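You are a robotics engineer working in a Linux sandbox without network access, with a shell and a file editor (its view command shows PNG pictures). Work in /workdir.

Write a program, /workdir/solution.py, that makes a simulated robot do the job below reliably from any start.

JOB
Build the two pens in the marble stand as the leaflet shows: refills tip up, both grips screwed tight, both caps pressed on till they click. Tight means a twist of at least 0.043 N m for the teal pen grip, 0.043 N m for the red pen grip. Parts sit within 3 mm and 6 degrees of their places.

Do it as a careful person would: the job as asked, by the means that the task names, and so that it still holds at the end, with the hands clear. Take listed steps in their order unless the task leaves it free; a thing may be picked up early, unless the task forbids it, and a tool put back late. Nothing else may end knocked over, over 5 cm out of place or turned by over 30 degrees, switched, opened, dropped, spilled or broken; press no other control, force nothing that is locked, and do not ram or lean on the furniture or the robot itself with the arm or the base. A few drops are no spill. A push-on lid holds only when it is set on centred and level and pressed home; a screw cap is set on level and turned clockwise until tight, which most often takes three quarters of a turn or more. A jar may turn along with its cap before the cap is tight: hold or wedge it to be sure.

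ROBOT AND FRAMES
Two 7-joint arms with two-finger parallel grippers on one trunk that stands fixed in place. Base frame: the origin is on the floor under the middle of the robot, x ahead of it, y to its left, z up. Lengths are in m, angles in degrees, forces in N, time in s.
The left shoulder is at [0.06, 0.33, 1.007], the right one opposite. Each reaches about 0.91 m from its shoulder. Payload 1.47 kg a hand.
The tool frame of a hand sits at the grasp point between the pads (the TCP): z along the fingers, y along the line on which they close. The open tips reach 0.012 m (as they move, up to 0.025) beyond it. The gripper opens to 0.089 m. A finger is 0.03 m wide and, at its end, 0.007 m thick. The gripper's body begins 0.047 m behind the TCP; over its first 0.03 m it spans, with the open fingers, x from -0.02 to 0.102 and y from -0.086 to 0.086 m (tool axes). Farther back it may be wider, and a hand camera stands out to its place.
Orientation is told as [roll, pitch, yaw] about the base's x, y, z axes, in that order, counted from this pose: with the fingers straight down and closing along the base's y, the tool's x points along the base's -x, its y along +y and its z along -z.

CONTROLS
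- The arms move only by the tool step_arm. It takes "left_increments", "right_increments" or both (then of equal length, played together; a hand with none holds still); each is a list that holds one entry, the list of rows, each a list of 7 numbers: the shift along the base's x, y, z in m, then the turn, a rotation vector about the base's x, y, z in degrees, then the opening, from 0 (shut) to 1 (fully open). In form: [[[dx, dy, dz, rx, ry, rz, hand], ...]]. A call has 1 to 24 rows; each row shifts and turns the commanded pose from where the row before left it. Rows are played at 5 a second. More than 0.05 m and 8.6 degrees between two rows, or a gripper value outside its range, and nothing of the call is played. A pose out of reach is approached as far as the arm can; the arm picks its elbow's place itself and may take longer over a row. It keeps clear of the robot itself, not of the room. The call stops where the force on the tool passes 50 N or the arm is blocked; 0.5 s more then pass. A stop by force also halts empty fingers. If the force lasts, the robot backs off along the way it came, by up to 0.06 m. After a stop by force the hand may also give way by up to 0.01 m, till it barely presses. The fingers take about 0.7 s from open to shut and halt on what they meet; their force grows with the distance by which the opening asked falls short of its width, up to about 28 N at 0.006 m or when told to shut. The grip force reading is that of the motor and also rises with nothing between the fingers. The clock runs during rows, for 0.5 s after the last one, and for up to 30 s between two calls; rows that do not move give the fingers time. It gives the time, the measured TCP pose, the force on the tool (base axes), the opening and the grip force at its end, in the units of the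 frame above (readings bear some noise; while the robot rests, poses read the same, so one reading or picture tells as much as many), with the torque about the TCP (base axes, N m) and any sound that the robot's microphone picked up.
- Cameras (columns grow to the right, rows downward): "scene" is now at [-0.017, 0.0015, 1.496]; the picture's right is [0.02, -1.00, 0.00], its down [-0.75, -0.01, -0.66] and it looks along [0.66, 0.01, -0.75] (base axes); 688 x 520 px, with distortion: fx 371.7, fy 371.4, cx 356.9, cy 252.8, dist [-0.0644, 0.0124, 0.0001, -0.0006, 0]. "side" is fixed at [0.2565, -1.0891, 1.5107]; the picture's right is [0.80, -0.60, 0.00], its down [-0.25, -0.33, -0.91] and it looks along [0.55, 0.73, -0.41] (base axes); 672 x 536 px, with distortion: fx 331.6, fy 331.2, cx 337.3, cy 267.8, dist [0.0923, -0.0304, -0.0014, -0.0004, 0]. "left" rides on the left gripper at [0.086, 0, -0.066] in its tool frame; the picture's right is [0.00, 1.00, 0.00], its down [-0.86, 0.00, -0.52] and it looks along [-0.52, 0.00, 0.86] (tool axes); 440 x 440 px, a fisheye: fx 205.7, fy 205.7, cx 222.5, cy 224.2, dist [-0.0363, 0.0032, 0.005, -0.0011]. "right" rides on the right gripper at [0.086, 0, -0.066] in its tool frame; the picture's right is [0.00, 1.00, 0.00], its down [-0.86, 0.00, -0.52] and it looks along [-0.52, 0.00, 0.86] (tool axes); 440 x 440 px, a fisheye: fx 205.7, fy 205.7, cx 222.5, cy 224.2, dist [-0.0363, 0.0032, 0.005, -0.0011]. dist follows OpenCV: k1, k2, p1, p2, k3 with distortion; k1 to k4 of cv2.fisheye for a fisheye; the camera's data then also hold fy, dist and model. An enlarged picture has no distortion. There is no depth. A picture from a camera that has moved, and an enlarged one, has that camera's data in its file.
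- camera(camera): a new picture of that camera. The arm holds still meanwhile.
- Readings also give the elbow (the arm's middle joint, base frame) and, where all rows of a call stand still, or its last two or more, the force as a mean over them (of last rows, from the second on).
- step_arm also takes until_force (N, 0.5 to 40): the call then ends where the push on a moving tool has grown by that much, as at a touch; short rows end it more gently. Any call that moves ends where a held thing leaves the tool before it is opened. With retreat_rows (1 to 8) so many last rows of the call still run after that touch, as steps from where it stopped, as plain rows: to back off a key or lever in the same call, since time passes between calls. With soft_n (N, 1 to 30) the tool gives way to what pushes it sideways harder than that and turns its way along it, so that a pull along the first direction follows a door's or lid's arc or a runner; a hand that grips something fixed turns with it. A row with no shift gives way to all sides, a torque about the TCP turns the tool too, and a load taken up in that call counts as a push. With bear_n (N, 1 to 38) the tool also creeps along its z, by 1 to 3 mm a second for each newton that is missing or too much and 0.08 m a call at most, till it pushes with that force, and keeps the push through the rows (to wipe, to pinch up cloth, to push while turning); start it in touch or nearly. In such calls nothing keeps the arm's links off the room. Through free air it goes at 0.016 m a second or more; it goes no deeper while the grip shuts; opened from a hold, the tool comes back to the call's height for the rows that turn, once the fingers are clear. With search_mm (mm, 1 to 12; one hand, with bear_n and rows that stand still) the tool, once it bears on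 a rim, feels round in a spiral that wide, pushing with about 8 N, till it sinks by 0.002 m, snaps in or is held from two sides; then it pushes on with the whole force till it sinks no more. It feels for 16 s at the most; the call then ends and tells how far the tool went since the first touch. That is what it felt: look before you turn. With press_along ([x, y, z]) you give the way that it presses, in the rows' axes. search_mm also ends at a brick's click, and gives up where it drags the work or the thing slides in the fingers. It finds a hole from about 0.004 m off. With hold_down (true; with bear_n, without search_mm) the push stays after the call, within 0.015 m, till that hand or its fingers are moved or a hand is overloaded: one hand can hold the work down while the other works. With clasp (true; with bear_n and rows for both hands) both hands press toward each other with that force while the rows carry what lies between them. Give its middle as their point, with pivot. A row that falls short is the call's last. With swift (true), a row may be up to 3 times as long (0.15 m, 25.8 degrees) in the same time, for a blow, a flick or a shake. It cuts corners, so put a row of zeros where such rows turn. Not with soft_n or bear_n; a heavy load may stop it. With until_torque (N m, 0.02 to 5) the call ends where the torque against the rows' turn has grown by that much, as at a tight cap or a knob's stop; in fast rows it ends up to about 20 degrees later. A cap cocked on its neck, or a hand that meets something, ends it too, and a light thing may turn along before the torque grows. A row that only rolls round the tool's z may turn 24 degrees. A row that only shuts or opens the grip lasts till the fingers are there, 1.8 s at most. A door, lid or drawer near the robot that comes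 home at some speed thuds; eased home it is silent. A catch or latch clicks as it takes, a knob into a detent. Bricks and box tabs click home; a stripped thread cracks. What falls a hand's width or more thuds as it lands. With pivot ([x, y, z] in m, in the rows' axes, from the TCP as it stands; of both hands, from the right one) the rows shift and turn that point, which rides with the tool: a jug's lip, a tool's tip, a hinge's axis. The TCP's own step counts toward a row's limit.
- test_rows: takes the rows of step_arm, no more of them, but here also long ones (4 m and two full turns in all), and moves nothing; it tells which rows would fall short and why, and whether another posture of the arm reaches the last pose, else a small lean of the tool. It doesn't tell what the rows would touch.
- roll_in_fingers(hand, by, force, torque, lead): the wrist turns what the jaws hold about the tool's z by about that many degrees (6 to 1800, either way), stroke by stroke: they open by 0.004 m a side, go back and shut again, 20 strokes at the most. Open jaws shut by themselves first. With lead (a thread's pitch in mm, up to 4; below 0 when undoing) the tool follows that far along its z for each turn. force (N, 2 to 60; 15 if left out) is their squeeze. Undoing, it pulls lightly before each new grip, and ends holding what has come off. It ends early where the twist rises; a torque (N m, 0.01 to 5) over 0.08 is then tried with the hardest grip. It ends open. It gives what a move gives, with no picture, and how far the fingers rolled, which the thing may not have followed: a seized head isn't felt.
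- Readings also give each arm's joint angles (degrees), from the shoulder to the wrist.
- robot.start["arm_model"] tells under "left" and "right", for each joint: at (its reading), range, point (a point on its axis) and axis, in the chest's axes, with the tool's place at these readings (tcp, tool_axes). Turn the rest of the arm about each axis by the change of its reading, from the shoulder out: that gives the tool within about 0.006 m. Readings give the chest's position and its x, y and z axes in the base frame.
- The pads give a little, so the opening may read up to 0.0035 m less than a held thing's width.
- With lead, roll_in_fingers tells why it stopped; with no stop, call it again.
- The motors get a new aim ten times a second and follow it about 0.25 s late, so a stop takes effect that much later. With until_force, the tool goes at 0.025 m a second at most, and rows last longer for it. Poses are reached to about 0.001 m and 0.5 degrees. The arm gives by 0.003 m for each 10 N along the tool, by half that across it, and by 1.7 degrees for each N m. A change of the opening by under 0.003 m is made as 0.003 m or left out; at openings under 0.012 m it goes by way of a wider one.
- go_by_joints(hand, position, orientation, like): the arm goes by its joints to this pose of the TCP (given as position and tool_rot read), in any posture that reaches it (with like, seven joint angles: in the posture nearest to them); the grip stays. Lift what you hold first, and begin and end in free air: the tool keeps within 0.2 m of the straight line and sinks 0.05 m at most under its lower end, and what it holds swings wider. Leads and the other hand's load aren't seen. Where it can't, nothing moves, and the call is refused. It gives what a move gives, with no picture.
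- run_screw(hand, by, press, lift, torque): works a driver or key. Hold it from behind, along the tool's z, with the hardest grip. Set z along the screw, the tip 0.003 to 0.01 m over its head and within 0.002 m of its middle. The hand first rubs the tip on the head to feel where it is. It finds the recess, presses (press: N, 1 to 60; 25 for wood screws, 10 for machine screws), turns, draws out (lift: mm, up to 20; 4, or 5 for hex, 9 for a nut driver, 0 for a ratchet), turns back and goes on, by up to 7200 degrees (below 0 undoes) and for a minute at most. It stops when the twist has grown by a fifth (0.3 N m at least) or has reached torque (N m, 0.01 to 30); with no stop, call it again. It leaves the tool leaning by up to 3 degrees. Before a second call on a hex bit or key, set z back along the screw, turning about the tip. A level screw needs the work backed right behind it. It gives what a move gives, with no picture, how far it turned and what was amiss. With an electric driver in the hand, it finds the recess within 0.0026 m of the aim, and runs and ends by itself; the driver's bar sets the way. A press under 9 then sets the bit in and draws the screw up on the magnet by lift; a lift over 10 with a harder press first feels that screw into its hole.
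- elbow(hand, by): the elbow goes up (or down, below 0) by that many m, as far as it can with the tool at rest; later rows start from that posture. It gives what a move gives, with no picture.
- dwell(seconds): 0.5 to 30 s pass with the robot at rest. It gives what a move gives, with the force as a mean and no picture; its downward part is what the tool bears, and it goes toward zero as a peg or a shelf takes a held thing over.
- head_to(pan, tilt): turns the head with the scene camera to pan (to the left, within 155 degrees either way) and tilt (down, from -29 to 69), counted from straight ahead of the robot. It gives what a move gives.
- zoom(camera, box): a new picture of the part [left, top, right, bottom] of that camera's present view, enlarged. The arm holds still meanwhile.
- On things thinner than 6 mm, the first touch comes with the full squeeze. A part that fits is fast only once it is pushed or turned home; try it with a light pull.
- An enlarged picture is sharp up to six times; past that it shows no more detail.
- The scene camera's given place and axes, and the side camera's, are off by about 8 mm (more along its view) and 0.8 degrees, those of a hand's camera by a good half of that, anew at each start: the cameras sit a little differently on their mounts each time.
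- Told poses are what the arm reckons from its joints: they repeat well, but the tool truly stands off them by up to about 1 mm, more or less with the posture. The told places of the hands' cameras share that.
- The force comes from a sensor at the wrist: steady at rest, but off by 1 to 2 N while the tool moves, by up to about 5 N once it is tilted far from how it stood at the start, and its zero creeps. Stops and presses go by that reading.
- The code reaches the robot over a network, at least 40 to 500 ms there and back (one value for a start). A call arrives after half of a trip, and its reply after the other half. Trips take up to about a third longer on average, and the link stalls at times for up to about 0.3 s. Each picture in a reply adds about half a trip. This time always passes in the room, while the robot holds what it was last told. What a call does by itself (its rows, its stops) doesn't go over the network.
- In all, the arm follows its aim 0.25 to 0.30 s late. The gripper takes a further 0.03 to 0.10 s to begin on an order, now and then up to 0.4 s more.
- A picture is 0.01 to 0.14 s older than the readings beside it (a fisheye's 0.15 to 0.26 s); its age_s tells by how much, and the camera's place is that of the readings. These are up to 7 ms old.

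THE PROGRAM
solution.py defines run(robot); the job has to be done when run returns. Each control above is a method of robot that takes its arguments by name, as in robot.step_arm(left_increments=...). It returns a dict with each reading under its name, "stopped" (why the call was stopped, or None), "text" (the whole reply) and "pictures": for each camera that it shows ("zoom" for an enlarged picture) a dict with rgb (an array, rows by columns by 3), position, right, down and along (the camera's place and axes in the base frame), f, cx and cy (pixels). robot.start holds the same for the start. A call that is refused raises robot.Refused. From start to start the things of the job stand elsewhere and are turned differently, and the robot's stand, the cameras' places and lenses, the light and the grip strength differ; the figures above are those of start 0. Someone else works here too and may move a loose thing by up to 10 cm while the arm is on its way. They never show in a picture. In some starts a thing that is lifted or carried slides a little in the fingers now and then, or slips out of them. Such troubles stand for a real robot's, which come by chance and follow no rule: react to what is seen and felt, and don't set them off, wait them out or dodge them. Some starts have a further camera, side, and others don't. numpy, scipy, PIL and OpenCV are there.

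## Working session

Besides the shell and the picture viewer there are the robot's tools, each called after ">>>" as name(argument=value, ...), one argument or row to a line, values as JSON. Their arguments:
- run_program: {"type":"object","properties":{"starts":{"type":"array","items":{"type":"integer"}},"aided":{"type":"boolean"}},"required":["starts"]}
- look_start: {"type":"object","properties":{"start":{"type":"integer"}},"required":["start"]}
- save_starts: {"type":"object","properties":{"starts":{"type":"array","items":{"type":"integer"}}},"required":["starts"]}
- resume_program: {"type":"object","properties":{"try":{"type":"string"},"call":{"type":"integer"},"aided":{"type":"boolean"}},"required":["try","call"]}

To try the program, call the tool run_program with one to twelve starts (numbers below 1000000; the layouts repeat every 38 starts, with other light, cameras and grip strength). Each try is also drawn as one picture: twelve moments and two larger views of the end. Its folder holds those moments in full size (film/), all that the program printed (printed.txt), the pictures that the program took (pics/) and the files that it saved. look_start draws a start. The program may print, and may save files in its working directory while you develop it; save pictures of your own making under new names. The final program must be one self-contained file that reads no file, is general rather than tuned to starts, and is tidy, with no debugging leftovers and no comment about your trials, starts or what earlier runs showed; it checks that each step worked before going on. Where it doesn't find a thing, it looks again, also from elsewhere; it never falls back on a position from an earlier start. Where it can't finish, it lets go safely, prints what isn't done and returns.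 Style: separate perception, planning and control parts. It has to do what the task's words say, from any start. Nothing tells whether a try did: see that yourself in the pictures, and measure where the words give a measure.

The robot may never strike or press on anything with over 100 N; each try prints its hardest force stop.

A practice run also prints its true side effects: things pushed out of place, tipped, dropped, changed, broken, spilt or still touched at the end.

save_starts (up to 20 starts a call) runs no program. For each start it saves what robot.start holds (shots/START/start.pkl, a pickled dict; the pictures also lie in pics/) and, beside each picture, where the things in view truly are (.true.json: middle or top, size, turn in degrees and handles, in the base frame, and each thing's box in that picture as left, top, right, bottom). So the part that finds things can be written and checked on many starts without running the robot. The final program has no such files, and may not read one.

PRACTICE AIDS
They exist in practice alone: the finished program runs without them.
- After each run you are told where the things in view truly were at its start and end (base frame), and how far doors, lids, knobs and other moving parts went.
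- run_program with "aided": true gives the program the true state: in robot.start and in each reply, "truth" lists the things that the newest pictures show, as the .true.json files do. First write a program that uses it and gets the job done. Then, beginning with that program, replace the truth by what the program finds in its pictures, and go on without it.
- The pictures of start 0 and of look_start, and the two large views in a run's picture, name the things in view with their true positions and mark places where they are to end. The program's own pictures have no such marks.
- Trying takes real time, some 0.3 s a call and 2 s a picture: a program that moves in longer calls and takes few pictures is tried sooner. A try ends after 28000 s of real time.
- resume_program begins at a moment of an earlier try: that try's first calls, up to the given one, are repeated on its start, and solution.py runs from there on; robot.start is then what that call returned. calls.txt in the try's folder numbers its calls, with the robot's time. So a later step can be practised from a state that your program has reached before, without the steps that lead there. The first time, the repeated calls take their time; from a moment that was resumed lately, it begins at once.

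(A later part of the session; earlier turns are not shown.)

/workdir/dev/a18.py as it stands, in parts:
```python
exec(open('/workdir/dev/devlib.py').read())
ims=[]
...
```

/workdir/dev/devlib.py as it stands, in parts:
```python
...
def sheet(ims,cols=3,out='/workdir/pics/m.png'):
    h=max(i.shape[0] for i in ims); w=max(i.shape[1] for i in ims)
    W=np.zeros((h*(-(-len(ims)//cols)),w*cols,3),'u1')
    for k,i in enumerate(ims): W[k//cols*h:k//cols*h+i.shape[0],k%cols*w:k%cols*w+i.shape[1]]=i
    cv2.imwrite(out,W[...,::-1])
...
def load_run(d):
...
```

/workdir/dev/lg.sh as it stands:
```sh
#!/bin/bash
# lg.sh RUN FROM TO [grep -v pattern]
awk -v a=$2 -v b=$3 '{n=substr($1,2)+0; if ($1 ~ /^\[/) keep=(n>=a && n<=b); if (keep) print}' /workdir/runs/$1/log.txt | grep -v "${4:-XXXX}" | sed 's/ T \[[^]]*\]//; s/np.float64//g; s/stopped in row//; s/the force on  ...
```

```bash
cd /workdir; W=230 dev/lg.sh 026_start91 488 530
```

```text
[488 973]   fit180 CAP q0.81 [768.7,-10.3,848.9] d [-1.3,0.3,0.0] ax [0.0,0.0,57.3] yaw -0.0 [488]
[489 974]    . l 2  [767.8,-6.2,938.4] F [-0.7,-0.2,0.2] op 0.0309 q [-10,75,79,52,-52,59,-35] 
[490 977]    . l 11 {'until_force': 4} [768.1,-5.9,894.4] F [-0.8,0.1,0.3] op 0.0309 q [-12,80,79,55,-55,56,-34] 
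[491 978]    . l 2  [767.2,-6.3,894.1] F [-0.7,-0.1,0.3] op 0.0309 q [-12,80,79,55,-55,55,-34] 
[492 979]    . l 2  [766.8,-5.6,894.3] F [-0.9,-0.1,0.2] op 0.0309 q [-12,79,79,56,-55,55,-34] 
[493 981]    . l 2  [766.8,-5.6,894.3] F [-0.8,0.0,0.2] op 0.0163 q [-12,79,79,56,-55,55,-34] 
[494 984]    . l 15  [764.4,-13.1,894.5] F [0.1,0.2,0.9] op 0.0163 q [12,61,43,56,-76,63,80] 
[495 986]    . l 2  [764.2,-13.4,894.5] F [0.2,0.1,0.2] op 0.0309 q [12,61,43,56,-76,63,80] 
[496 989]    . l 13  [595.3,10.8,948.0] F [-0.5,0.0,0.0] op 0.0309 q [-34,40,76,110,-64,40,40] 
[497 989]   fit181 CAP q0.84 [767.1,-11.1,849.1] d [-2.9,-0.5,0.3] ax [0.0,0.0,57.3] yaw -0.0 [497]
[497 989]   fit182 CLIP q0.87 [767.1,-11.1,849.1] d [0.0,0.0,0.0] ax [0.0,0.0,57.3] yaw -179.5 [497]
[497 989] << find_clip (-179.5,[('red pen cap',[767.0,-11.0,872.0],-90.0,0)])
[497 989] >> press cap red
[497 989] << plan_press ('right',22)
[498 995]    . l 24  [361.2,460.4,1119.6] F [0.1,0.4,0.6] op 0.0309 q [-122,65,142,124,-45,103,46] 
[499 996]    . l 2  [360.0,460.4,1119.6] F [0.2,0.3,0.7] op 0.0309 q [-122,65,143,124,-45,103,46] 
[500 1002]    . r 24  [760.1,-13.5,1007.3] F [0.2,-0.4,0.1] op 0.0 q [29,50,-11,45,10,64,-4] 
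[501 1003]    . r 3  [774.9,-7.8,950.6] F [0.0,-0.7,-0.2] op 0.0 q [30,56,-14,45,13,59,-5] 
[502 1003]   fit183 CAP q0.00 [770.0,-10.6,848.9] d [0.0,0.0,0.0] ax [0.0,0.0,57.3] yaw -0.0 [502]
[502 1003] !!! Trouble with getting the red pen's cap pressed on: the cap is not seen on the pen.
[502 1003] >> recover  
[503 1005]    . r 2  [774.7,-7.5,950.6] F [0.0,-0.7,0.1] op 0.0119 q [30,56,-14,45,13,59,-5] 
[504 1008]    . r 13  [700.3,-184.2,1041.7] F [-0.1,-0.8,0.0] op 0.0119 q [27,22,-19,82,9,58,-5] 
[505 1012]    . l 18  [699.9,255.3,1040.3] F [-0.1,0.4,0.5] op 0.0309 q [-46,48,84,83,-56,75,29] 
[509 1012]   fit184 STAND q0.92 [770.3,35.2,740.9] d [0.3,0.8,0.0] ax [0.0,0.0,57.3] yaw -0.0 ['o']
[509 1012]   fit185 STAND q0.93 [770.2,35.0,740.9] d [0.2,0.5,0.0] ax [0.0,0.0,57.3] yaw -0.0 ['o']
[509 1012]   fit186 LEAFLET q0.86 [871.3,99.2,740.9] d [16.3,44.8,0.0] ax [0.0,0.0,57.3] yaw 1.2 ['o','o']
[509 1012]   fit187 RACK q0.45 [718.3,-154.9,740.9] d [-9.1,-4.4,0.0] ax [0.0,0.0,57.3] yaw -90.1 ['o','o']
[509 1012]   fit188 RACK q0.45 [746.1,-152.5,740.9] d [18.7,-2.0,0.0] ax [0.0,0.0,57.3] yaw 0.2 ['o','o']
[509 1012]   fit189 RACK q0.32 [642.3,238.8,740.9] d [-8.7,3.1,0.0] ax [0.0,0.0,57.3] yaw -72.4 ['o','o']
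[509 1012]   fit190 RACK q0.98 [661.1,238.9,740.9] d [10.2,3.1,0.0] ax [0.0,0.0,57.3] yaw 17.7 ['o','o']
[509 1012]   fit191 RACK q0.46 [718.4,-154.9,740.9] d [-4.8,-4.3,0.0] ax [0.0,0.0,57.3] yaw -90.1 ['o','o']
[509 1012]   fit192 RACK q0.33 [705.1,-152.4,740.9] d [-18.1,-1.8,0.0] ax [0.0,0.0,57.3] yaw -0.3 ['o','o']
[509 1012]   fit193 BOARD q0.46 [714.7,-156.2,740.9] d [-11.1,12.4,0.0] ax [0.0,0.0,57.3] yaw -90.3 ['o','o']
[509 1012]   fit194 BOARD q0.64 [721.6,-149.5,740.9] d [-4.1,19.0,0.0] ax [0.0,0.0,57.3] yaw -0.1 ['o','o']
[509 1012]   fit195 BOARD q0.46 [714.7,-156.2,740.9] d [-7.0,-6.5,0.0] ax [0.0,0.0,57.3] yaw -90.3 ['o','o']
[509 1012]   fit196 BOARD q0.63 [721.6,-149.4,740.9] d [-0.0,0.3,0.0] ax [0.0,0.0,57.3] yaw -0.1 ['o','o']
[511 1012]   fit197 BARREL q0.12 [706.1,282.2,746.9] d [0.4,1.8,0.0] ax [0.0,0.0,57.3] yaw 17.7 [510]
[511 1012]   fit198 BARREL q0.00 [705.6,280.4,746.9] d [0.0,0.0,0.0] ax [0.0,0.0,57.3] yaw 17.7 [511]
[511 1012]   fit199 BARREL q0.11 [725.0,233.6,746.9] d [3.6,2.8,0.0] ax [0.0,0.0,57.3] yaw 17.7 [510]
[511 1012]   fit200 BARREL q0.25 [723.7,230.7,746.9] d [2.2,-0.1,0.0] ax [0.0,0.0,57.3] yaw 17.7 [511]
[511 1012]   fit201 REFILL q0.00 [654.6,263.6,746.9] d [1.3,0.0,0.0] ax [0.0,0.0,57.3] yaw 17.7 [510]
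[511 1012]   fit202 REFILL q0.00 [651.2,263.6,746.9] d [-2.0,0.0,0.0] ax [0.0,0.0,57.3] yaw 17.7 [511]
[511 1012]   fit203 REFILL q0.00 [670.4,214.8,746.9] d [1.3,0.7,0.0] ax [0.0,0.0,57.3] yaw 17.7 [510]
[511 1012]   fit204 REFILL q0.22 [670.9,214.1,746.9] d [1.9,-0.0,0.0] ax [0.0,0.0,57.3] yaw 17.7 [511]
[511 1012]   fit205 GRIP q0.12 [599.8,244.2,761.9] d [-1.0,-2.7,0.0] ax [0.0,0.0,57.3] yaw 17.7 [510]
[511 1012]   fit206 GRIP q0.17 [599.2,245.6,761.9] d [-1.6,-1.3,0.0] ax [0.0,0.0,57.3] yaw 17.7 [511]
[511 1012]   fit207 GRIP q0.31 [616.0,194.7,761.9] d [-0.6,-2.6,0.0] ax [0.0,0.0,57.3] yaw 17.7 [510]
[511 1012]   fit208 GRIP q0.28 [614.6,195.0,761.9] d [-2.1,-2.4,0.0] ax [0.0,0.0,57.3] yaw 17.7 [511]
[513 1012]   fit209 CAP q0.09 [744.9,-130.8,761.4] d [-5.7,5.4,0.0] ax [56.2,-11.2,0.0] yaw 0.0 [512]
[513 1012]   fit210 CAP q0.16 [744.5,-128.3,756.9] d [-0.4,2.5,-4.4] ax [56.0,-11.7,3.3] yaw -12.4 [512,513]
[513 1012]   fit211 CAP q0.10 [743.2,-128.1,756.9] d [-1.2,0.1,0.0] ax [56.0,-11.7,3.3] yaw -12.4 [512]
[513 1012]   fit212 CAP q0.29 [744.1,-128.4,756.9] d [-0.4,-0.1,0.0] ax [56.0,-11.7,3.3] yaw -12.4 [513]
[513 1012]   fit213 CAP q0.20 [787.9,-139.6,761.4] d [-6.6,-2.0,0.0] ax [-56.1,11.6,0.0] yaw 0.0 [512]
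[513 1012]   fit214 CAP q0.21 [788.0,-135.9,760.2] d [0.1,3.7,-1.2] ax [-56.5,9.5,-2.0] yaw -9.7 [512,513]
[513 1012]   fit215 CAP q0.20 [788.1,-135.8,760.2] d [0.1,0.1,0.0] ax [-56.5,9.5,-2.0] yaw -9.7 [512]
[513 1012]   fit216 CAP q0.24 [787.9,-135.8,760.2] d [-0.1,0.1,0.0] ax [-56.5,9.5,-2.0] yaw -9.7 [513]
[513 1012]   fit217 CAP q0.18 [765.9,-119.0,752.9] d [-6.4,3.5,0.0] ax [0.0,0.0,57.3] yaw 0.0 [512]
[513 1012]   fit218 CAP q0.29 [766.9,-118.4,749.7] d [1.0,0.6,-3.1] ax [0.0,0.0,57.3] yaw 0.0 [512,513]
[513 1012]   fit219 CAP q0.19 [766.1,-118.4,749.7] d [-0.8,-0.1,0.0] ax [0.0,0.0,57.3] yaw 0.0 [512]
[513 1012]   fit220 CAP q0.39 [767.4,-116.6,749.7] d [0.5,1.8,0.0] ax [0.0,0.0,57.3] yaw 0.0 [513]
[513 1012] << survey 

[514 1028]    . r 10  [531.0,-94.4,1021.5] F [-0.1,-0.9,0.3] op 0.0119 q [38,-4,-11,118,-1,48,0] 
[515 1030]    . l 10  [529.3,164.6,1020.3] F [-0.3,0.1,0.6] op 0.0309 q [-72,45,110,120,-53,67,37] 
[519 1030]   fit221 STAND q0.99 [770.7,34.9,740.9] d [0.7,0.5,0.0] ax [0.0,0.0,57.3] yaw -0.0 ['o']
[519 1030]   fit222 STAND q0.95 [771.3,35.7,740.9] d [1.3,1.2,0.0] ax [0.0,0.0,57.3] yaw -0.0 ['o']
[519 1030]   fit223 LEAFLET q0.65 [874.7,101.3,740.9] d [19.7,46.8,0.0] ax [0.0,0.0,57.3] yaw 1.2 ['o','o']
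[519 1030]   fit224 RACK q0.26 [639.5,249.4,740.9] d [-11.7,13.3,0.0] ax [0.0,0.0,57.3] yaw -72.1 ['o','o']
[519 1030]   fit225 RACK q0.91 [661.2,239.6,740.9] d [10.0,3.4,0.0] ax [0.0,0.0,57.3] yaw 17.6 ['o','o']
[519 1030]   fit226 RACK q0.43 [711.2,-145.2,740.9] d [-5.6,-8.8,0.0] ax [0.0,0.0,57.3] yaw -90.1 ['o','o']
[519 1030]   fit227 RACK q0.24 [734.8,-149.8,740.9] d [18.0,-13.4,0.0] ax [0.0,0.0,57.3] yaw -1.4 ['o','o']
[519 1030]   fit228 RACK q0.42 [711.1,-145.2,740.9] d [-5.3,1.4,0.0] ax [0.0,0.0,57.3] yaw -90.0 ['o','o']
[519 1030]   fit229 RACK q0.25 [734.9,-150.2,740.9] d [18.5,-3.5,0.0] ax [0.0,0.0,57.3] yaw -1.0 ['o','o']
[519 1030]   fit230 BOARD q0.48 [714.9,-142.9,740.9] d [-7.7,7.0,0.0] ax [0.0,0.0,57.3] yaw -90.0 ['o','o']
[519 1030]   fit231 BOARD q0.92 [721.9,-149.6,740.9] d [-0.7,0.3,0.0] ax [0.0,0.0,57.3] yaw -0.0 ['o','o']
[521 1030]   fit232 BARREL q0.06 [705.5,280.5,746.9] d [-0.3,-0.5,0.0] ax [0.0,0.0,57.3] yaw 17.6 [520]
[521 1030]   fit233 BARREL q0.07 [705.7,280.7,746.9] d [-0.1,-0.3,0.0] ax [0.0,0.0,57.3] yaw 17.6 [521]
[521 1030]   fit234 BARREL q0.04 [720.4,230.2,746.9] d [-1.2,-1.2,0.0] ax [0.0,0.0,57.3] yaw 17.6 [520]
[521 1030]   fit235 BARREL q0.11 [720.0,231.1,746.9] d [-1.5,-0.3,0.0] ax [0.0,0.0,57.3] yaw 17.6 [521]
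[521 1030]   fit236 REFILL q0.00 [651.4,262.4,746.9] d [-2.0,-2.0,0.0] ax [0.0,0.0,57.3] yaw 17.6 [520]
[521 1030]   fit237 REFILL q0.00 [652.4,262.4,746.9] d [-1.0,-2.0,0.0] ax [0.0,0.0,57.3] yaw 17.6 [521]
[521 1030]   fit238 REFILL q0.00 [667.1,212.8,746.9] d [-2.0,-2.0,0.0] ax [0.0,0.0,57.3] yaw 17.6 [520]
[521 1030]   fit239 REFILL q0.16 [669.7,213.7,746.9] d [0.6,-1.1,0.0] ax [0.0,0.0,57.3] yaw 17.6 [521]
[521 1030]   fit240 GRIP q0.12 [598.3,249.1,761.9] d [-2.6,1.3,0.0] ax [0.0,0.0,57.3] yaw 17.6 [520]
[521 1030]   fit241 GRIP q0.19 [604.1,246.6,761.9] d [3.2,-1.2,0.0] ax [0.0,0.0,57.3] yaw 17.6 [521]
[521 1030]   fit242 GRIP q0.27 [614.0,195.1,761.9] d [-2.7,-3.0,0.0] ax [0.0,0.0,57.3] yaw 17.6 [520]
[521 1030]   fit243 GRIP q0.23 [618.6,200.0,761.9] d [1.9,1.8,0.0] ax [0.0,0.0,57.3] yaw 17.6 [521]
[521 1030] << survey 

[522 1039]    . r 8  [620.7,-124.6,1061.6] F [-0.1,-0.8,0.2] op 0.0119 q [33,9,-14,96,3,56,-2] 
[523 1041]    . l 8  [620.3,194.9,1060.2] F [-0.4,0.2,0.4] op 0.0309 q [-56,42,96,98,-51,73,31] 
[527 1041]   fit244 STAND q0.97 [770.1,34.8,740.9] d [0.1,0.4,0.0] ax [0.0,0.0,57.3] yaw -0.0 ['o']
[527 1041]   fit245 STAND q0.95 [770.8,34.9,740.9] d [0.8,0.4,0.0] ax [0.0,0.0,57.3] yaw -0.0 ['o']
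[527 1041]   fit246 LEAFLET q0.78 [872.6,98.3,740.9] d [17.7,43.9,0.0] ax [0.0,0.0,57.3] yaw 1.3 ['o','o']
[527 1041]   fit247 RACK q0.30 [639.6,245.6,740.9] d [-11.0,10.0,0.0] ax [0.0,0.0,57.3] yaw -72.1 ['o','o']
[527 1041]   fit248 RACK q1.00 [661.1,238.9,740.9] d [10.4,3.3,0.0] ax [0.0,0.0,57.3] yaw 17.6 ['o','o']
[527 1041]   fit249 RACK q0.37 [740.7,-150.7,740.9] d [20.2,-14.5,0.0] ax [0.0,0.0,57.3] yaw -0.0 ['o','o']
[527 1041]   fit250 RACK q0.34 [715.1,-127.8,740.9] d [-5.4,8.4,0.0] ax [0.0,0.0,57.3] yaw -90.2 ['o','o']
[527 1041]   fit251 RACK q0.40 [715.0,-155.6,740.9] d [-5.4,-6.7,0.0] ax [0.0,0.0,57.3] yaw -90.3 ['o','o']
[527 1041]   fit252 RACK q0.39 [740.9,-150.7,740.9] d [20.5,-1.9,0.0] ax [0.0,0.0,57.3] yaw -0.0 ['o','o']
[527 1041]   fit253 BOARD q0.93 [721.6,-149.6,740.9] d [-0.3,0.2,0.0] ax [0.0,0.0,57.3] yaw 0.1 ['o','o']
[527 1041]   fit254 BOARD q0.44 [714.5,-156.6,740.9] d [-7.4,-6.8,0.0] ax [0.0,0.0,57.3] yaw -90.1 ['o','o']
[529 1041]   fit255 BARREL q0.09 [705.9,279.2,746.9] d [0.2,-1.1,0.0] ax [0.0,0.0,57.3] yaw 17.6 [528]
[529 1041]   fit256 BARREL q0.00 [707.6,280.3,746.9] d [2.0,0.0,0.0] ax [0.0,0.0,57.3] yaw 17.6 [529]
[529 1041]   fit257 BARREL q0.06 [721.5,230.1,746.9] d [0.1,-0.6,0.0] ax [0.0,0.0,57.3] yaw 17.6 [528]
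[529 1041]   fit258 BARREL q0.24 [721.9,228.8,746.9] d [0.5,-2.0,0.0] ax [0.0,0.0,57.3] yaw 17.6 [529]
[529 1041]   fit259 REFILL q0.00 [653.2,261.6,746.9] d [0.0,-2.0,0.0] ax [0.0,0.0,57.3] yaw 17.6 [528]
[529 1041]   fit260 REFILL q0.00 [653.2,261.6,746.9] d [0.0,-2.0,0.0] ax [0.0,0.0,57.3] yaw 17.6 [529]
[529 1041]   fit261 REFILL q0.00 [669.6,212.1,746.9] d [0.7,-2.0,0.0] ax [0.0,0.0,57.3] yaw 17.6 [528]
[529 1041]   fit262 REFILL q0.26 [669.4,214.1,746.9] d [0.4,0.0,0.0] ax [0.0,0.0,57.3] yaw 17.6 [529]
[529 1041]   fit263 GRIP q0.25 [597.5,246.1,761.9] d [-3.3,-0.9,0.0] ax [0.0,0.0,57.3] yaw 17.6 [528]
[529 1041]   fit264 GRIP q0.15 [603.2,242.9,761.9] d [2.4,-4.1,0.0] ax [0.0,0.0,57.3] yaw 17.6 [529]
[529 1041]   fit265 GRIP q0.27 [619.3,196.1,761.9] d [2.7,-1.3,0.0] ax [0.0,0.0,57.3] yaw 17.6 [528]
[529 1041]   fit266 GRIP q0.23 [618.7,198.7,761.9] d [2.2,1.3,0.0] ax [0.0,0.0,57.3] yaw 17.6 [529]
```

```bash
cd /workdir; cat > dev/show.py <<'E'
exec(open('/workdir/dev/devlib.py').read())
V,F=load_run(sys.argv[1]); ims=[]
for t in sys.argv[2:]:
    v=V[int(t)]; im=(255*(v.rgb/255)**.8).astype('u1').copy(); cv2.putText(im,t,(5,15),0,0.5,(255,255,0)); ims.append(im)
sheet(ims,min(len(ims),3))
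E
python3 dev/show.py 026_start91 497 502; grep -n '!!!' runs/026_start{111,113,107}/log.txt | cut -c1-200
```

```text
runs/026_start111/log.txt:571:[382 869] !!! Trouble with getting the teal pen's cap put in place: the left hand did not arrive: it fell short.
runs/026_start111/log.txt:624:[397 907] !!! Trouble with getting the teal pen's cap put in place: the left hand did not arrive: it fell short.
runs/026_start111/log.txt:705:[430 979] !!! Trouble with getting the teal pen's cap put in place: the left hand did not arrive: it fell short.
runs/026_start111/log.txt:778:[460 1046] !!! Trouble with getting the teal pen's cap put in place: the left hand did not arrive: it fell short.
runs/026_start113/log.txt:517:[337 652] !!! Trouble with getting the teal pen's cap put in place: the hand cannot bring it to the pen.
runs/026_start113/log.txt:564:[350 681] !!! Trouble with getting the teal pen's cap put in place: the hand cannot bring it to the pen.
runs/026_start113/log.txt:611:[362 708] !!! Trouble with getting the teal pen's cap put in place: the right hand did not arrive: stopped in row 19 (right hand): the held thing left the tool; the comma
runs/026_start107/log.txt:227:[111 244] !!! Trouble with getting the red pen's ring put in place: the ring is not where it was.
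runs/026_start107/log.txt:720:[440 954] !!! Trouble with getting the red pen's cap put in place: the right hand did not arrive: stopped in row 7 (right hand): the held thing left the tool; the command
```

View /workdir/pics/m.png

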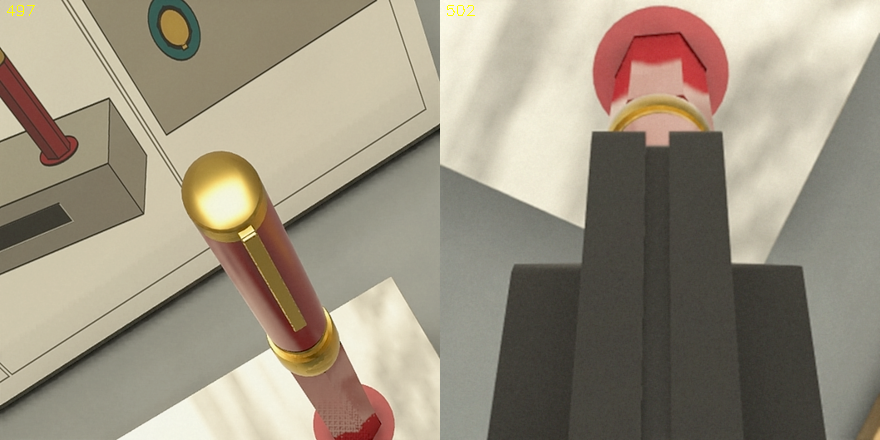

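```bash
cd /workdir; W=200 dev/lg.sh 026_start111 340 398 'fit[0-9]* \(BARREL\|REFILL\|GRIP\|RACK\|BOARD\|STAND\|LEAF\)'
```

```text
[340 778]    . r 7  [719.4,-58.2,879.2] F [0.1,-1.4,-0.8] op 0.024 q [5,57,28,53,-10,69,-69] 
[341 780]    . r 2  [719.3,-58.3,879.1] F [0.1,-1.5,-0.8] op 0.0115 q [5,57,28,53,-10,69,-69] 
[342 781]    . r 1  [719.3,-58.3,879.1] F [0.0,-1.5,0.8] op 0.0115 q [5,57,28,53,-10,69,-69] 
[343 782]    . r 10 {'until_torque': 0.07} [719.5,-58.2,879.0] F [0.2,-0.9,1.0] op 0.0115 q [4,55,28,55,-9,67,-66] {'stopped': ' 3 (right hand): the torque grew by the amount asked; the commanded pose
[344 785]    . r 9  [720.8,-58.4,878.9] F [2.5,-1.0,-0.6] op 0.0115 q [9,45,17,72,-7,50,-24] 
[345 786]    . r 2  [720.3,-58.6,879.0] F [0.5,-1.1,-0.9] op 0.0115 q [8,46,19,71,-7,52,-28] 
[346 787]    . r 2  [720.3,-58.6,879.0] F [0.1,-1.5,-1.0] op 0.024 q [8,46,19,71,-7,52,-28] 
[347 791]    . r 12  [543.5,-78.7,947.8] F [0.4,-1.4,-1.3] op 0.024 q [8,0,19,133,0,17,0] 
[348 791]   fit149 RING q0.91 [722.1,-58.7,835.4] d [1.1,0.0,0.0] ax [0.0,0.0,57.3] yaw 0.1 [348]
[348 791] << find_on_pen ((-0.52),[('red pen grip',[720.0,-60.0,856.0],-126.0,0),('red pen barrel',[720.0,-60.0,796.0],-152.0,0)])
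[348 791] >> fit cap teal
[348 791] << plan_pick None
[348 791] << plan_pick ('left','tilt',84,'held',[-21.2,0.0,21.7],'gap',0.007,'az',0)
[348 791] << plan_shift ('right',0.048,[557.0,-74.1,747.8])
[348 791] >> take right
[349 796]    . r 11  [731.2,-187.3,939.3] F [-0.3,-1.3,-0.6] op 0.0621 q [8,52,9,45,-7,84,10] 
[350 797]    . r 2  [732.7,-186.6,937.5] F [-0.3,-1.3,-0.4] op 0.0621 q [8,52,9,44,-7,84,10] 
[351 797]   fit151 CAP q0.73 [747.8,-206.5,747.9] d [-0.9,0.3,0.1] ax [-4.0,57.2,-0.0] yaw -176.0 [351]
[351 797] << refind ([746.1,-182.6,747.9],[('teal pen cap',[744.0,-183.0,748.0],-176.0,90)])
[352 801]    . r 7  [752.0,-183.1,788.4] F [-0.5,-1.3,-0.5] op 0.0621 q [8,64,8,48,-8,68,11] 
[353 801]   fit152 CAP q0.81 [747.5,-206.3,748.3] d [-0.3,0.2,0.4] ax [-3.8,57.2,-0.0] yaw -176.2 [353]
[353 801] << refind ([745.9,-182.3,748.3],[('teal pen cap',[744.0,-183.0,748.0],-176.0,90)])
[354 803]    . r 2  [752.3,-182.4,789.7] F [-0.2,-1.2,-0.5] op 0.0621 q [8,64,8,48,-8,69,11] 
[355 805]    . r 6 {'until_force': 3} [752.4,-182.2,768.7] F [-0.3,-1.2,-0.4] op 0.0621 q [9,65,8,49,-8,67,11] 
[356 806]    . r 2  [752.3,-182.2,768.9] F [-0.2,-1.1,-0.4] op 0.0621 q [9,65,8,49,-8,67,11] 
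[357 808]    . r 2  [751.0,-181.7,769.0] F [-0.1,-1.2,-0.4] op 0.0621 q [9,65,8,50,-8,66,11] 
[358 809]    . r 5 {'until_force': 3} [751.2,-181.7,764.6] F [-0.1,-1.2,-0.5] op 0.0621 q [9,65,8,50,-8,66,11] 
[359 811]    . r 2  [751.3,-181.7,764.8] F [-0.1,-1.1,-0.5] op 0.0483 q [9,65,8,50,-8,66,11] 
[360 814]    . r 7  [751.1,-182.1,789.9] F [-0.2,-1.3,-1.0] op 0.0483 q [9,63,8,49,-7,68,11] 
[360 814] >> put_down 
[361 819]    . r 24  [581.4,-79.3,942.2] F [0.0,-1.2,-0.6] op 0.0483 q [29,22,-4,92,2,66,114] 
[362 822]    . r 8  [581.4,-79.7,794.0] F [-0.2,-1.2,-0.9] op 0.0483 q [27,33,-2,102,2,46,114] 
[363 825]    . r 12 {'until_force': 3} [581.2,-79.7,764.7] F [0.0,-0.9,0.0] op 0.0483 q [27,36,-2,102,2,42,114] {'stopped': ' 10 (right hand): FORCE
[364 826]    . r 2  [581.1,-79.7,764.7] F [-0.1,-1.0,-0.3] op 0.0637 q [27,36,-2,102,2,42,114] 
[364 826] << plan_pick ('left','tilt',84,'held',[-21.2,0.0,21.7],'gap',0.007,'az',0)
[364 826] >> take left
[365 832]    . r 24  [450.5,-303.2,1119.4] F [-0.2,-1.1,-0.7] op 0.0637 q [18,-22,-11,115,-5,80,52] 
[366 834]    . r 8  [359.8,-460.5,1119.6] F [-0.1,-0.7,-0.6] op 0.0637 q [14,-43,-23,128,-20,82,19] 
[367 840]    . l 24  [577.2,-70.7,972.1] F [0.0,-0.3,0.1] op 0.0333 q [-126,-56,131,42,41,99,24] 
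[368 842]    . l 2  [581.4,-73.3,943.3] F [0.2,0.0,-0.1] op 0.0333 q [-124,-57,130,46,42,95,23] 
[369 842]   fit153 CAP q0.78 [558.5,-73.5,747.9] d [1.4,0.5,0.0] ax [57.3,1.0,0.0] yaw 91.0 [369]
[369 842] << refind ([582.5,-73.1,747.9],[('teal pen cap',[581.0,-73.0,748.0],91.0,90)])
[370 845]    . l 7  [582.4,-72.7,793.8] F [-0.1,0.0,-0.1] op 0.0333 q [-119,-63,133,62,46,76,18] 
[371 845]   fit154 CAP q0.77 [557.5,-73.5,748.2] d [-1.0,0.0,0.3] ax [57.3,0.8,0.0] yaw 90.8 [371]
[371 845] << refind ([581.5,-73.2,748.2],[('teal pen cap',[581.0,-73.0,748.0],91.0,90)])
[372 847]    . l 2  [581.8,-72.8,794.3] F [0.3,-0.2,0.2] op 0.0333 q [-118,-63,133,63,46,76,18] 
[373 849]    . l 6 {'until_force': 3} [581.6,-72.8,771.3] F [0.3,-0.1,0.5] op 0.0333 q [-119,-65,133,63,47,74,18] 
[374 850]    . l 2  [581.8,-72.8,771.7] F [0.2,0.1,0.2] op 0.0333 q [-118,-65,133,63,47,74,18] 
[375 852]    . l 2  [580.6,-73.3,771.6] F [0.1,-0.1,0.0] op 0.0333 q [-118,-65,133,64,47,74,18] 
[376 854]    . l 9 {'until_force': 3} [580.8,-73.3,766.6] F [0.2,0.1,0.3] op 0.0333 q [-118,-65,133,64,47,74,18] {'stopped': ' 8 (left hand): FORCE
[377 855]    . l 2  [580.9,-73.4,767.7] F [0.2,-0.4,0.0] op 0.0333 q [-118,-65,133,64,47,74,18] 
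[378 857]    . l 2  [580.9,-73.4,767.7] F [-0.1,-0.3,-0.3] op 0.0189 q [-118,-65,133,64,47,74,18] 
[379 859]    . l 7  [580.9,-73.0,793.1] F [0.0,-0.4,-0.4] op 0.0189 q [-118,-63,132,63,46,76,18] 
[379 859] >> insert teal
[380 865]    . l 24  [723.8,30.4,965.2] F [0.4,-0.7,0.8] op 0.0189 q [-106,-45,122,101,166,29,-131] 
[381 868]    . l 8  [723.6,29.9,920.2] F [0.3,-0.5,0.1] op 0.0189 q [-91,-116,84,102,175,33,-59] 
[382 869]    . l 2  [724.2,29.4,917.3] F [0.4,0.1,0.1] op 0.0189 q [-91,-116,85,101,175,32,-60] 
[382 869] !!! Trouble with getting the teal pen's cap put in place: the left hand did not arrive: it fell short.
[382 869] >> recover  
[383 875]    . l 24  [649.8,205.8,1039.5] F [0.0,-0.6,0.1] op 0.0189 q [-110,-71,70,92,81,95,-40] 
[384 876]    . l 1  [650.1,206.6,1039.1] F [0.1,-0.3,0.3] op 0.0189 q [-110,-71,70,92,81,95,-40] 
[385 880]    . r 17  [651.2,-233.4,1038.6] F [0.2,-1.0,-0.9] op 0.0637 q [30,10,-22,99,4,53,-3] 
[393 880]   fit182 CAP q0.79 [533.0,6.4,747.8] d [-2.3,0.2,0.0] ax [54.5,17.5,0.0] yaw 0.0 [392]
[393 880]   fit183 CAP q0.72 [533.0,6.3,747.8] d [0.0,-0.1,-0.1] ax [54.6,17.4,-1.0] yaw -162.3 [392,393]
[393 880]   fit184 CAP q0.83 [532.8,6.3,747.8] d [-0.2,-0.1,0.0] ax [54.6,17.4,-1.0] yaw -162.3 [392]
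[393 880]   fit185 CAP q0.65 [533.6,6.5,747.8] d [0.6,0.1,0.0] ax [54.6,17.4,-1.0] yaw -162.3 [393]
[393 880]   fit186 CAP q0.90 [577.2,20.7,747.8] d [0.5,-0.2,0.0] ax [-54.5,-17.6,0.0] yaw 0.0 [392]
[393 880]   fit187 CAP q0.74 [576.4,19.3,744.7] d [-0.9,-1.5,-3.2] ax [-54.8,-16.4,3.2] yaw -162.8 [392,393]
[393 880]   fit188 CAP q0.96 [576.5,19.3,744.7] d [0.2,0.0,0.0] ax [-54.8,-16.4,3.2] yaw -162.8 [392]
[393 880]   fit189 CAP q0.64 [575.2,19.9,744.7] d [-1.2,0.6,0.0] ax [-54.8,-16.4,3.2] yaw -162.8 [393]
[393 880]   fit190 CAP q0.13 [567.1,13.6,739.3] d [5.7,-6.5,0.0] ax [0.0,0.0,57.3] yaw 0.0 [392]
[393 880]   fit191 CAP q0.15 [569.2,14.9,743.5] d [2.1,1.3,4.1] ax [0.0,0.0,57.3] yaw 0.0 [392,393]
[393 880]   fit192 CAP q0.18 [568.9,14.9,743.5] d [-0.4,0.0,0.0] ax [0.0,0.0,57.3] yaw 0.0 [392]
[393 880]   fit193 CAP q0.11 [570.3,14.9,743.5] d [1.0,0.1,0.0] ax [0.0,0.0,57.3] yaw 0.0 [393]
[393 880] << survey 
      red cap [553.4,12.4,747.8] ax [-0.96 -0.29 -0.  ]
[393 880] >> fit cap teal
[393 880] >> insert teal
[394 898]    . r 17  [359.6,-460.1,1119.3] F [-0.2,-1.0,-0.7] op 0.0637 q [14,-44,-23,128,-20,82,20] 
[395 904]    . l 24  [723.0,30.7,934.9] F [0.1,-0.3,0.1] op 0.0189 q [-91,-114,84,103,176,34,-62] 
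[396 906]    . l 2  [722.3,29.7,919.7] F [0.0,-0.3,-0.1] op 0.0189 q [-91,-115,85,102,176,33,-61] 
[397 907]    . l 2  [723.7,29.6,915.8] F [0.2,-0.4,0.2] op 0.0189 q [-91,-116,85,102,176,33,-61] 
[397 907] !!! Trouble with getting the teal pen's cap put in place: the left hand did not arrive: it fell short.
[397 907] >> recover  
[398 913]    . l 24  [510.5,105.4,1019.3] F [-0.2,-0.6,0.1] op 0.0189 q [-80,-76,62,116,78,96,-47] 
```

```bash
cd /workdir; W=200 dev/lg.sh 026_start113 320 364 'fit[0-9]* \(BARREL\|REFILL\|GRIP\|RACK\|BOARD\|STAND\|LEAF\)'
```

```text
[320 621]    . r 9  [719.9,-110.6,875.0] F [1.5,-0.3,-0.7] op 0.012 q [6,57,28,51,-23,77,-66] 
[321 622]    . r 2  [719.9,-110.5,875.0] F [1.4,-0.3,-0.5] op 0.012 q [5,57,28,51,-24,77,-71] 
[322 624]    . r 2  [719.9,-110.5,875.0] F [1.4,-0.4,-0.5] op 0.024 q [5,57,28,51,-24,77,-71] 
[323 628]    . r 19  [542.0,-126.4,947.4] F [2.2,0.2,-1.0] op 0.024 q [-5,-4,29,138,5,16,-4] 
[324 629]    . r 2  [541.3,-126.4,945.7] F [1.9,0.1,-1.2] op 0.024 q [-5,-4,28,138,6,16,-5] 
[325 629]   fit147 RING q0.82 [721.8,-110.0,834.7] d [1.6,0.3,0.0] ax [0.0,0.0,57.3] yaw 0.0 [325]
[325 629] << find_on_pen ((-0.13),[('red pen grip',[720.0,-110.0,856.0],-143.0,0),('red pen barrel',[720.0,-110.0,796.0],-151.0,0)])
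[325 629] >> fit cap teal
[325 629] << plan_pick ('right','tilt',62,'held',[3.0,0.0,23.7],'gap',0.007,'az',-169)
[325 629] >> take right
[326 636]    . r 24  [754.7,-286.7,946.4] F [1.9,0.2,-1.1] op 0.0331 q [1,28,2,94,6,31,160] 
[327 637]    . r 2  [764.0,-293.3,945.8] F [1.9,0.1,-1.0] op 0.0331 q [2,29,1,91,7,32,167] 
[328 637]   fit149 CAP q0.61 [772.2,-292.7,747.4] d [-0.0,0.2,0.2] ax [-56.6,-8.9,0.0] yaw -81.1 [328]
[328 637] << refind ([748.4,-296.5,747.4],[('teal pen cap',[748.0,-297.0,748.0],99.0,90)])
[329 640]    . r 7  [763.8,-293.1,796.4] F [1.9,-0.1,-1.2] op 0.0331 q [7,43,-4,95,19,14,159] 
[330 640]   fit150 CAP q0.71 [770.7,-292.7,747.8] d [-1.4,0.0,0.4] ax [-56.6,-8.6,0.0] yaw -81.4 [330]
[330 640] << refind ([747.0,-296.3,747.8],[('teal pen cap',[748.0,-297.0,748.0],99.0,90)])
[331 642]    . r 2  [762.9,-293.3,796.3] F [1.8,0.0,-1.3] op 0.0331 q [7,43,-4,96,19,14,159] 
[332 644]    . r 6 {'until_force': 3} [762.4,-293.2,773.5] F [1.8,0.0,-1.0] op 0.0331 q [7,46,-3,95,20,12,158] 
[333 645]    . r 2  [762.2,-293.8,773.8] F [2.0,0.0,-1.1] op 0.0331 q [7,46,-3,95,20,12,158] 
[334 647]    . r 9 {'until_force': 3} [762.2,-294.1,768.3] F [2.1,0.1,-0.9] op 0.0331 q [6,46,-3,95,20,12,157] {'stopped': ' 8 (right hand): FORCE
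[335 648]    . r 2  [762.1,-294.0,769.4] F [2.1,0.1,-1.3] op 0.0331 q [6,46,-3,95,20,12,157] 
[336 649]    . r 2  [762.2,-293.3,769.3] F [2.3,-0.2,-1.1] op 0.0187 q [7,46,-3,95,20,12,157] 
[337 652]    . r 7  [762.2,-293.6,794.8] F [1.7,0.2,-1.4] op 0.0187 q [8,43,-4,96,20,14,158] 
[337 652] >> insert teal
[337 652] !!! Trouble with getting the teal pen's cap put in place: the hand cannot bring it to the pen.
[337 652] >> recover  
[338 657]    . r 24  [703.5,-288.6,1038.0] F [1.9,0.1,-0.8] op 0.0187 q [6,16,-3,93,3,48,82] 
[339 660]    . r 13  [649.7,-283.6,1039.1] F [1.7,-0.2,-0.9] op 0.0187 q [0,8,5,101,-1,53,1] 
[340 662]    . r 2  [649.9,-285.9,1038.0] F [1.6,0.2,-0.9] op 0.0187 q [0,8,5,102,-1,52,1] 
[341 666]    . l 19  [649.3,154.0,1039.3] F [-0.5,0.3,0.3] op 0.0307 q [11,13,6,94,-2,55,1] 
[349 666]   fit174 CAP q0.75 [495.5,-37.6,747.2] d [1.8,-0.8,0.0] ax [51.8,-24.5,0.0] yaw 0.0 [348]
[349 666]   fit175 CAP q0.66 [495.6,-37.4,747.6] d [0.1,0.2,0.4] ax [51.7,-24.7,-0.3] yaw 154.6 [348,349]
[349 666]   fit176 CAP q0.73 [495.7,-37.4,747.6] d [0.1,-0.0,0.0] ax [51.7,-24.7,-0.3] yaw 154.6 [348]
[349 666]   fit177 CAP q0.81 [494.3,-36.8,747.6] d [-1.3,0.6,0.0] ax [51.7,-24.7,-0.3] yaw 154.6 [349]
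[349 666]   fit178 CAP q0.67 [535.3,-56.4,747.2] d [2.5,0.7,0.0] ax [-51.8,24.5,0.0] yaw 0.0 [348]
[349 666]   fit179 CAP q0.66 [535.5,-56.4,747.5] d [0.3,0.0,0.3] ax [-51.7,24.7,-0.2] yaw -24.6 [348,349]
[349 666]   fit180 CAP q0.67 [535.4,-56.4,747.5] d [-0.2,0.0,0.0] ax [-51.7,24.7,-0.2] yaw -24.6 [348]
[349 666]   fit181 CAP q0.72 [536.1,-56.6,747.5] d [0.5,-0.2,0.0] ax [-51.7,24.7,-0.2] yaw -24.6 [349]
[349 666]   fit182 CAP q0.16 [516.8,-40.8,738.7] d [-3.4,-0.2,0.0] ax [0.0,0.0,57.3] yaw 0.0 [348]
[349 666]   fit183 CAP q0.14 [513.1,-44.2,732.7] d [-3.7,-3.4,-5.9] ax [0.0,0.0,57.3] yaw 0.0 [348,349]
[349 666]   fit184 CAP q0.14 [513.4,-43.7,732.7] d [0.3,0.5,0.0] ax [0.0,0.0,57.3] yaw 0.0 [348]
[349 666]   fit185 CAP q0.15 [512.9,-44.0,732.7] d [-0.2,0.2,0.0] ax [0.0,0.0,57.3] yaw 0.0 [349]
[349 666] << survey 
      red cap [517.2,-47.7,747.2] ax [ 0.9  -0.43 -0.  ]
[349 666] >> fit cap teal
[349 666] >> insert teal
[350 681]    . l 19  [359.6,459.4,1120.9] F [-0.4,0.2,-0.1] op 0.0307 q [-10,-39,-9,128,-7,79,7] 
[350 681] !!! Trouble with getting the teal pen's cap put in place: the hand cannot bring it to the pen.
[350 681] >> recover  
[351 684]    . r 10  [479.5,-195.5,1017.6] F [1.5,-0.2,-1.1] op 0.0187 q [4,-21,12,135,6,48,-5] 
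[352 688]    . l 19  [480.3,78.9,1019.7] F [-0.6,0.4,0.1] op 0.0307 q [16,-11,14,125,4,47,-3] 
[360 688]   fit209 CAP q0.72 [495.9,-37.5,747.2] d [-0.3,-1.0,0.0] ax [51.6,-24.8,0.0] yaw 0.0 [359]
[360 688]   fit210 CAP q0.71 [495.7,-37.6,747.7] d [-0.1,-0.0,0.5] ax [51.9,-24.3,0.8] yaw -25.6 [359,360]
[360 688]   fit211 CAP q0.65 [495.9,-37.4,747.7] d [0.2,0.1,0.0] ax [51.9,-24.3,0.8] yaw -25.6 [359]
[360 688]   fit212 CAP q0.69 [495.4,-37.6,747.7] d [-0.3,0.0,0.0] ax [51.9,-24.3,0.8] yaw -25.6 [360]
[360 688]   fit213 CAP q0.57 [535.6,-56.1,747.2] d [0.8,1.6,0.0] ax [-52.0,24.2,0.0] yaw 0.0 [359]
[360 688]   fit214 CAP q0.62 [535.5,-56.2,748.6] d [-0.1,-0.1,1.4] ax [-51.8,24.4,-1.6] yaw -25.5 [359,360]
[360 688]   fit215 CAP q0.61 [535.7,-56.2,748.6] d [0.2,0.0,0.0] ax [-51.8,24.4,-1.6] yaw -25.5 [359]
[360 688]   fit216 CAP q0.56 [537.6,-57.3,748.6] d [2.1,-1.1,0.0] ax [-51.8,24.4,-1.6] yaw -25.5 [360]
[360 688]   fit217 CAP q0.13 [514.7,-48.1,738.7] d [-1.7,-4.3,0.0] ax [0.0,0.0,57.3] yaw 0.0 [359]
[360 688]   fit218 CAP q0.12 [514.8,-47.2,741.0] d [0.1,0.9,2.3] ax [0.0,0.0,57.3] yaw 0.0 [359,360]
[360 688]   fit219 CAP q0.12 [514.6,-47.4,741.0] d [-0.1,-0.2,0.0] ax [0.0,0.0,57.3] yaw 0.0 [359]
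[360 688]   fit220 CAP q0.10 [515.4,-47.5,741.0] d [0.6,-0.3,0.0] ax [0.0,0.0,57.3] yaw 0.0 [360]
[360 688] << survey 
      red cap [517.5,-47.7,747.2] ax [ 0.91 -0.42  0.  ]
[360 688] >> put_aside teal
[360 688] << plan_pick ('right','tilt',78,'held',[-25.8,0.0,26.5],'gap',0.007,'az',90)
[361 703]    . l 19  [359.9,459.7,1121.4] F [-0.4,0.1,0.5] op 0.0307 q [-10,-39,-9,128,-7,79,7] 
[361 703] >> put_down 
[362 708]    . r 23  [599.7,-120.4,893.6] F [1.5,-0.5,-0.2] op 0.0 q [17,38,20,79,-35,84,-46] {'stopped': ' 19 (right hand): the held thing left the tool; the commanded pose is now the measured one','
[362 708] !!! Trouble with getting the teal pen's cap put in place: the right hand did not arrive:  19 (right hand): the held thing left the tool; the commanded pose is now the measured one.
[362 708] >> recover  
[363 709]    . r 2  [599.6,-120.6,893.2] F [1.8,-0.5,-0.2] op 0.012 q [17,38,20,79,-35,84,-46] 
[364 714]    . r 21  [570.1,-225.9,1058.1] F [1.7,0.0,-0.9] op 0.012 q [1,-6,10,114,2,54,-1] 
```

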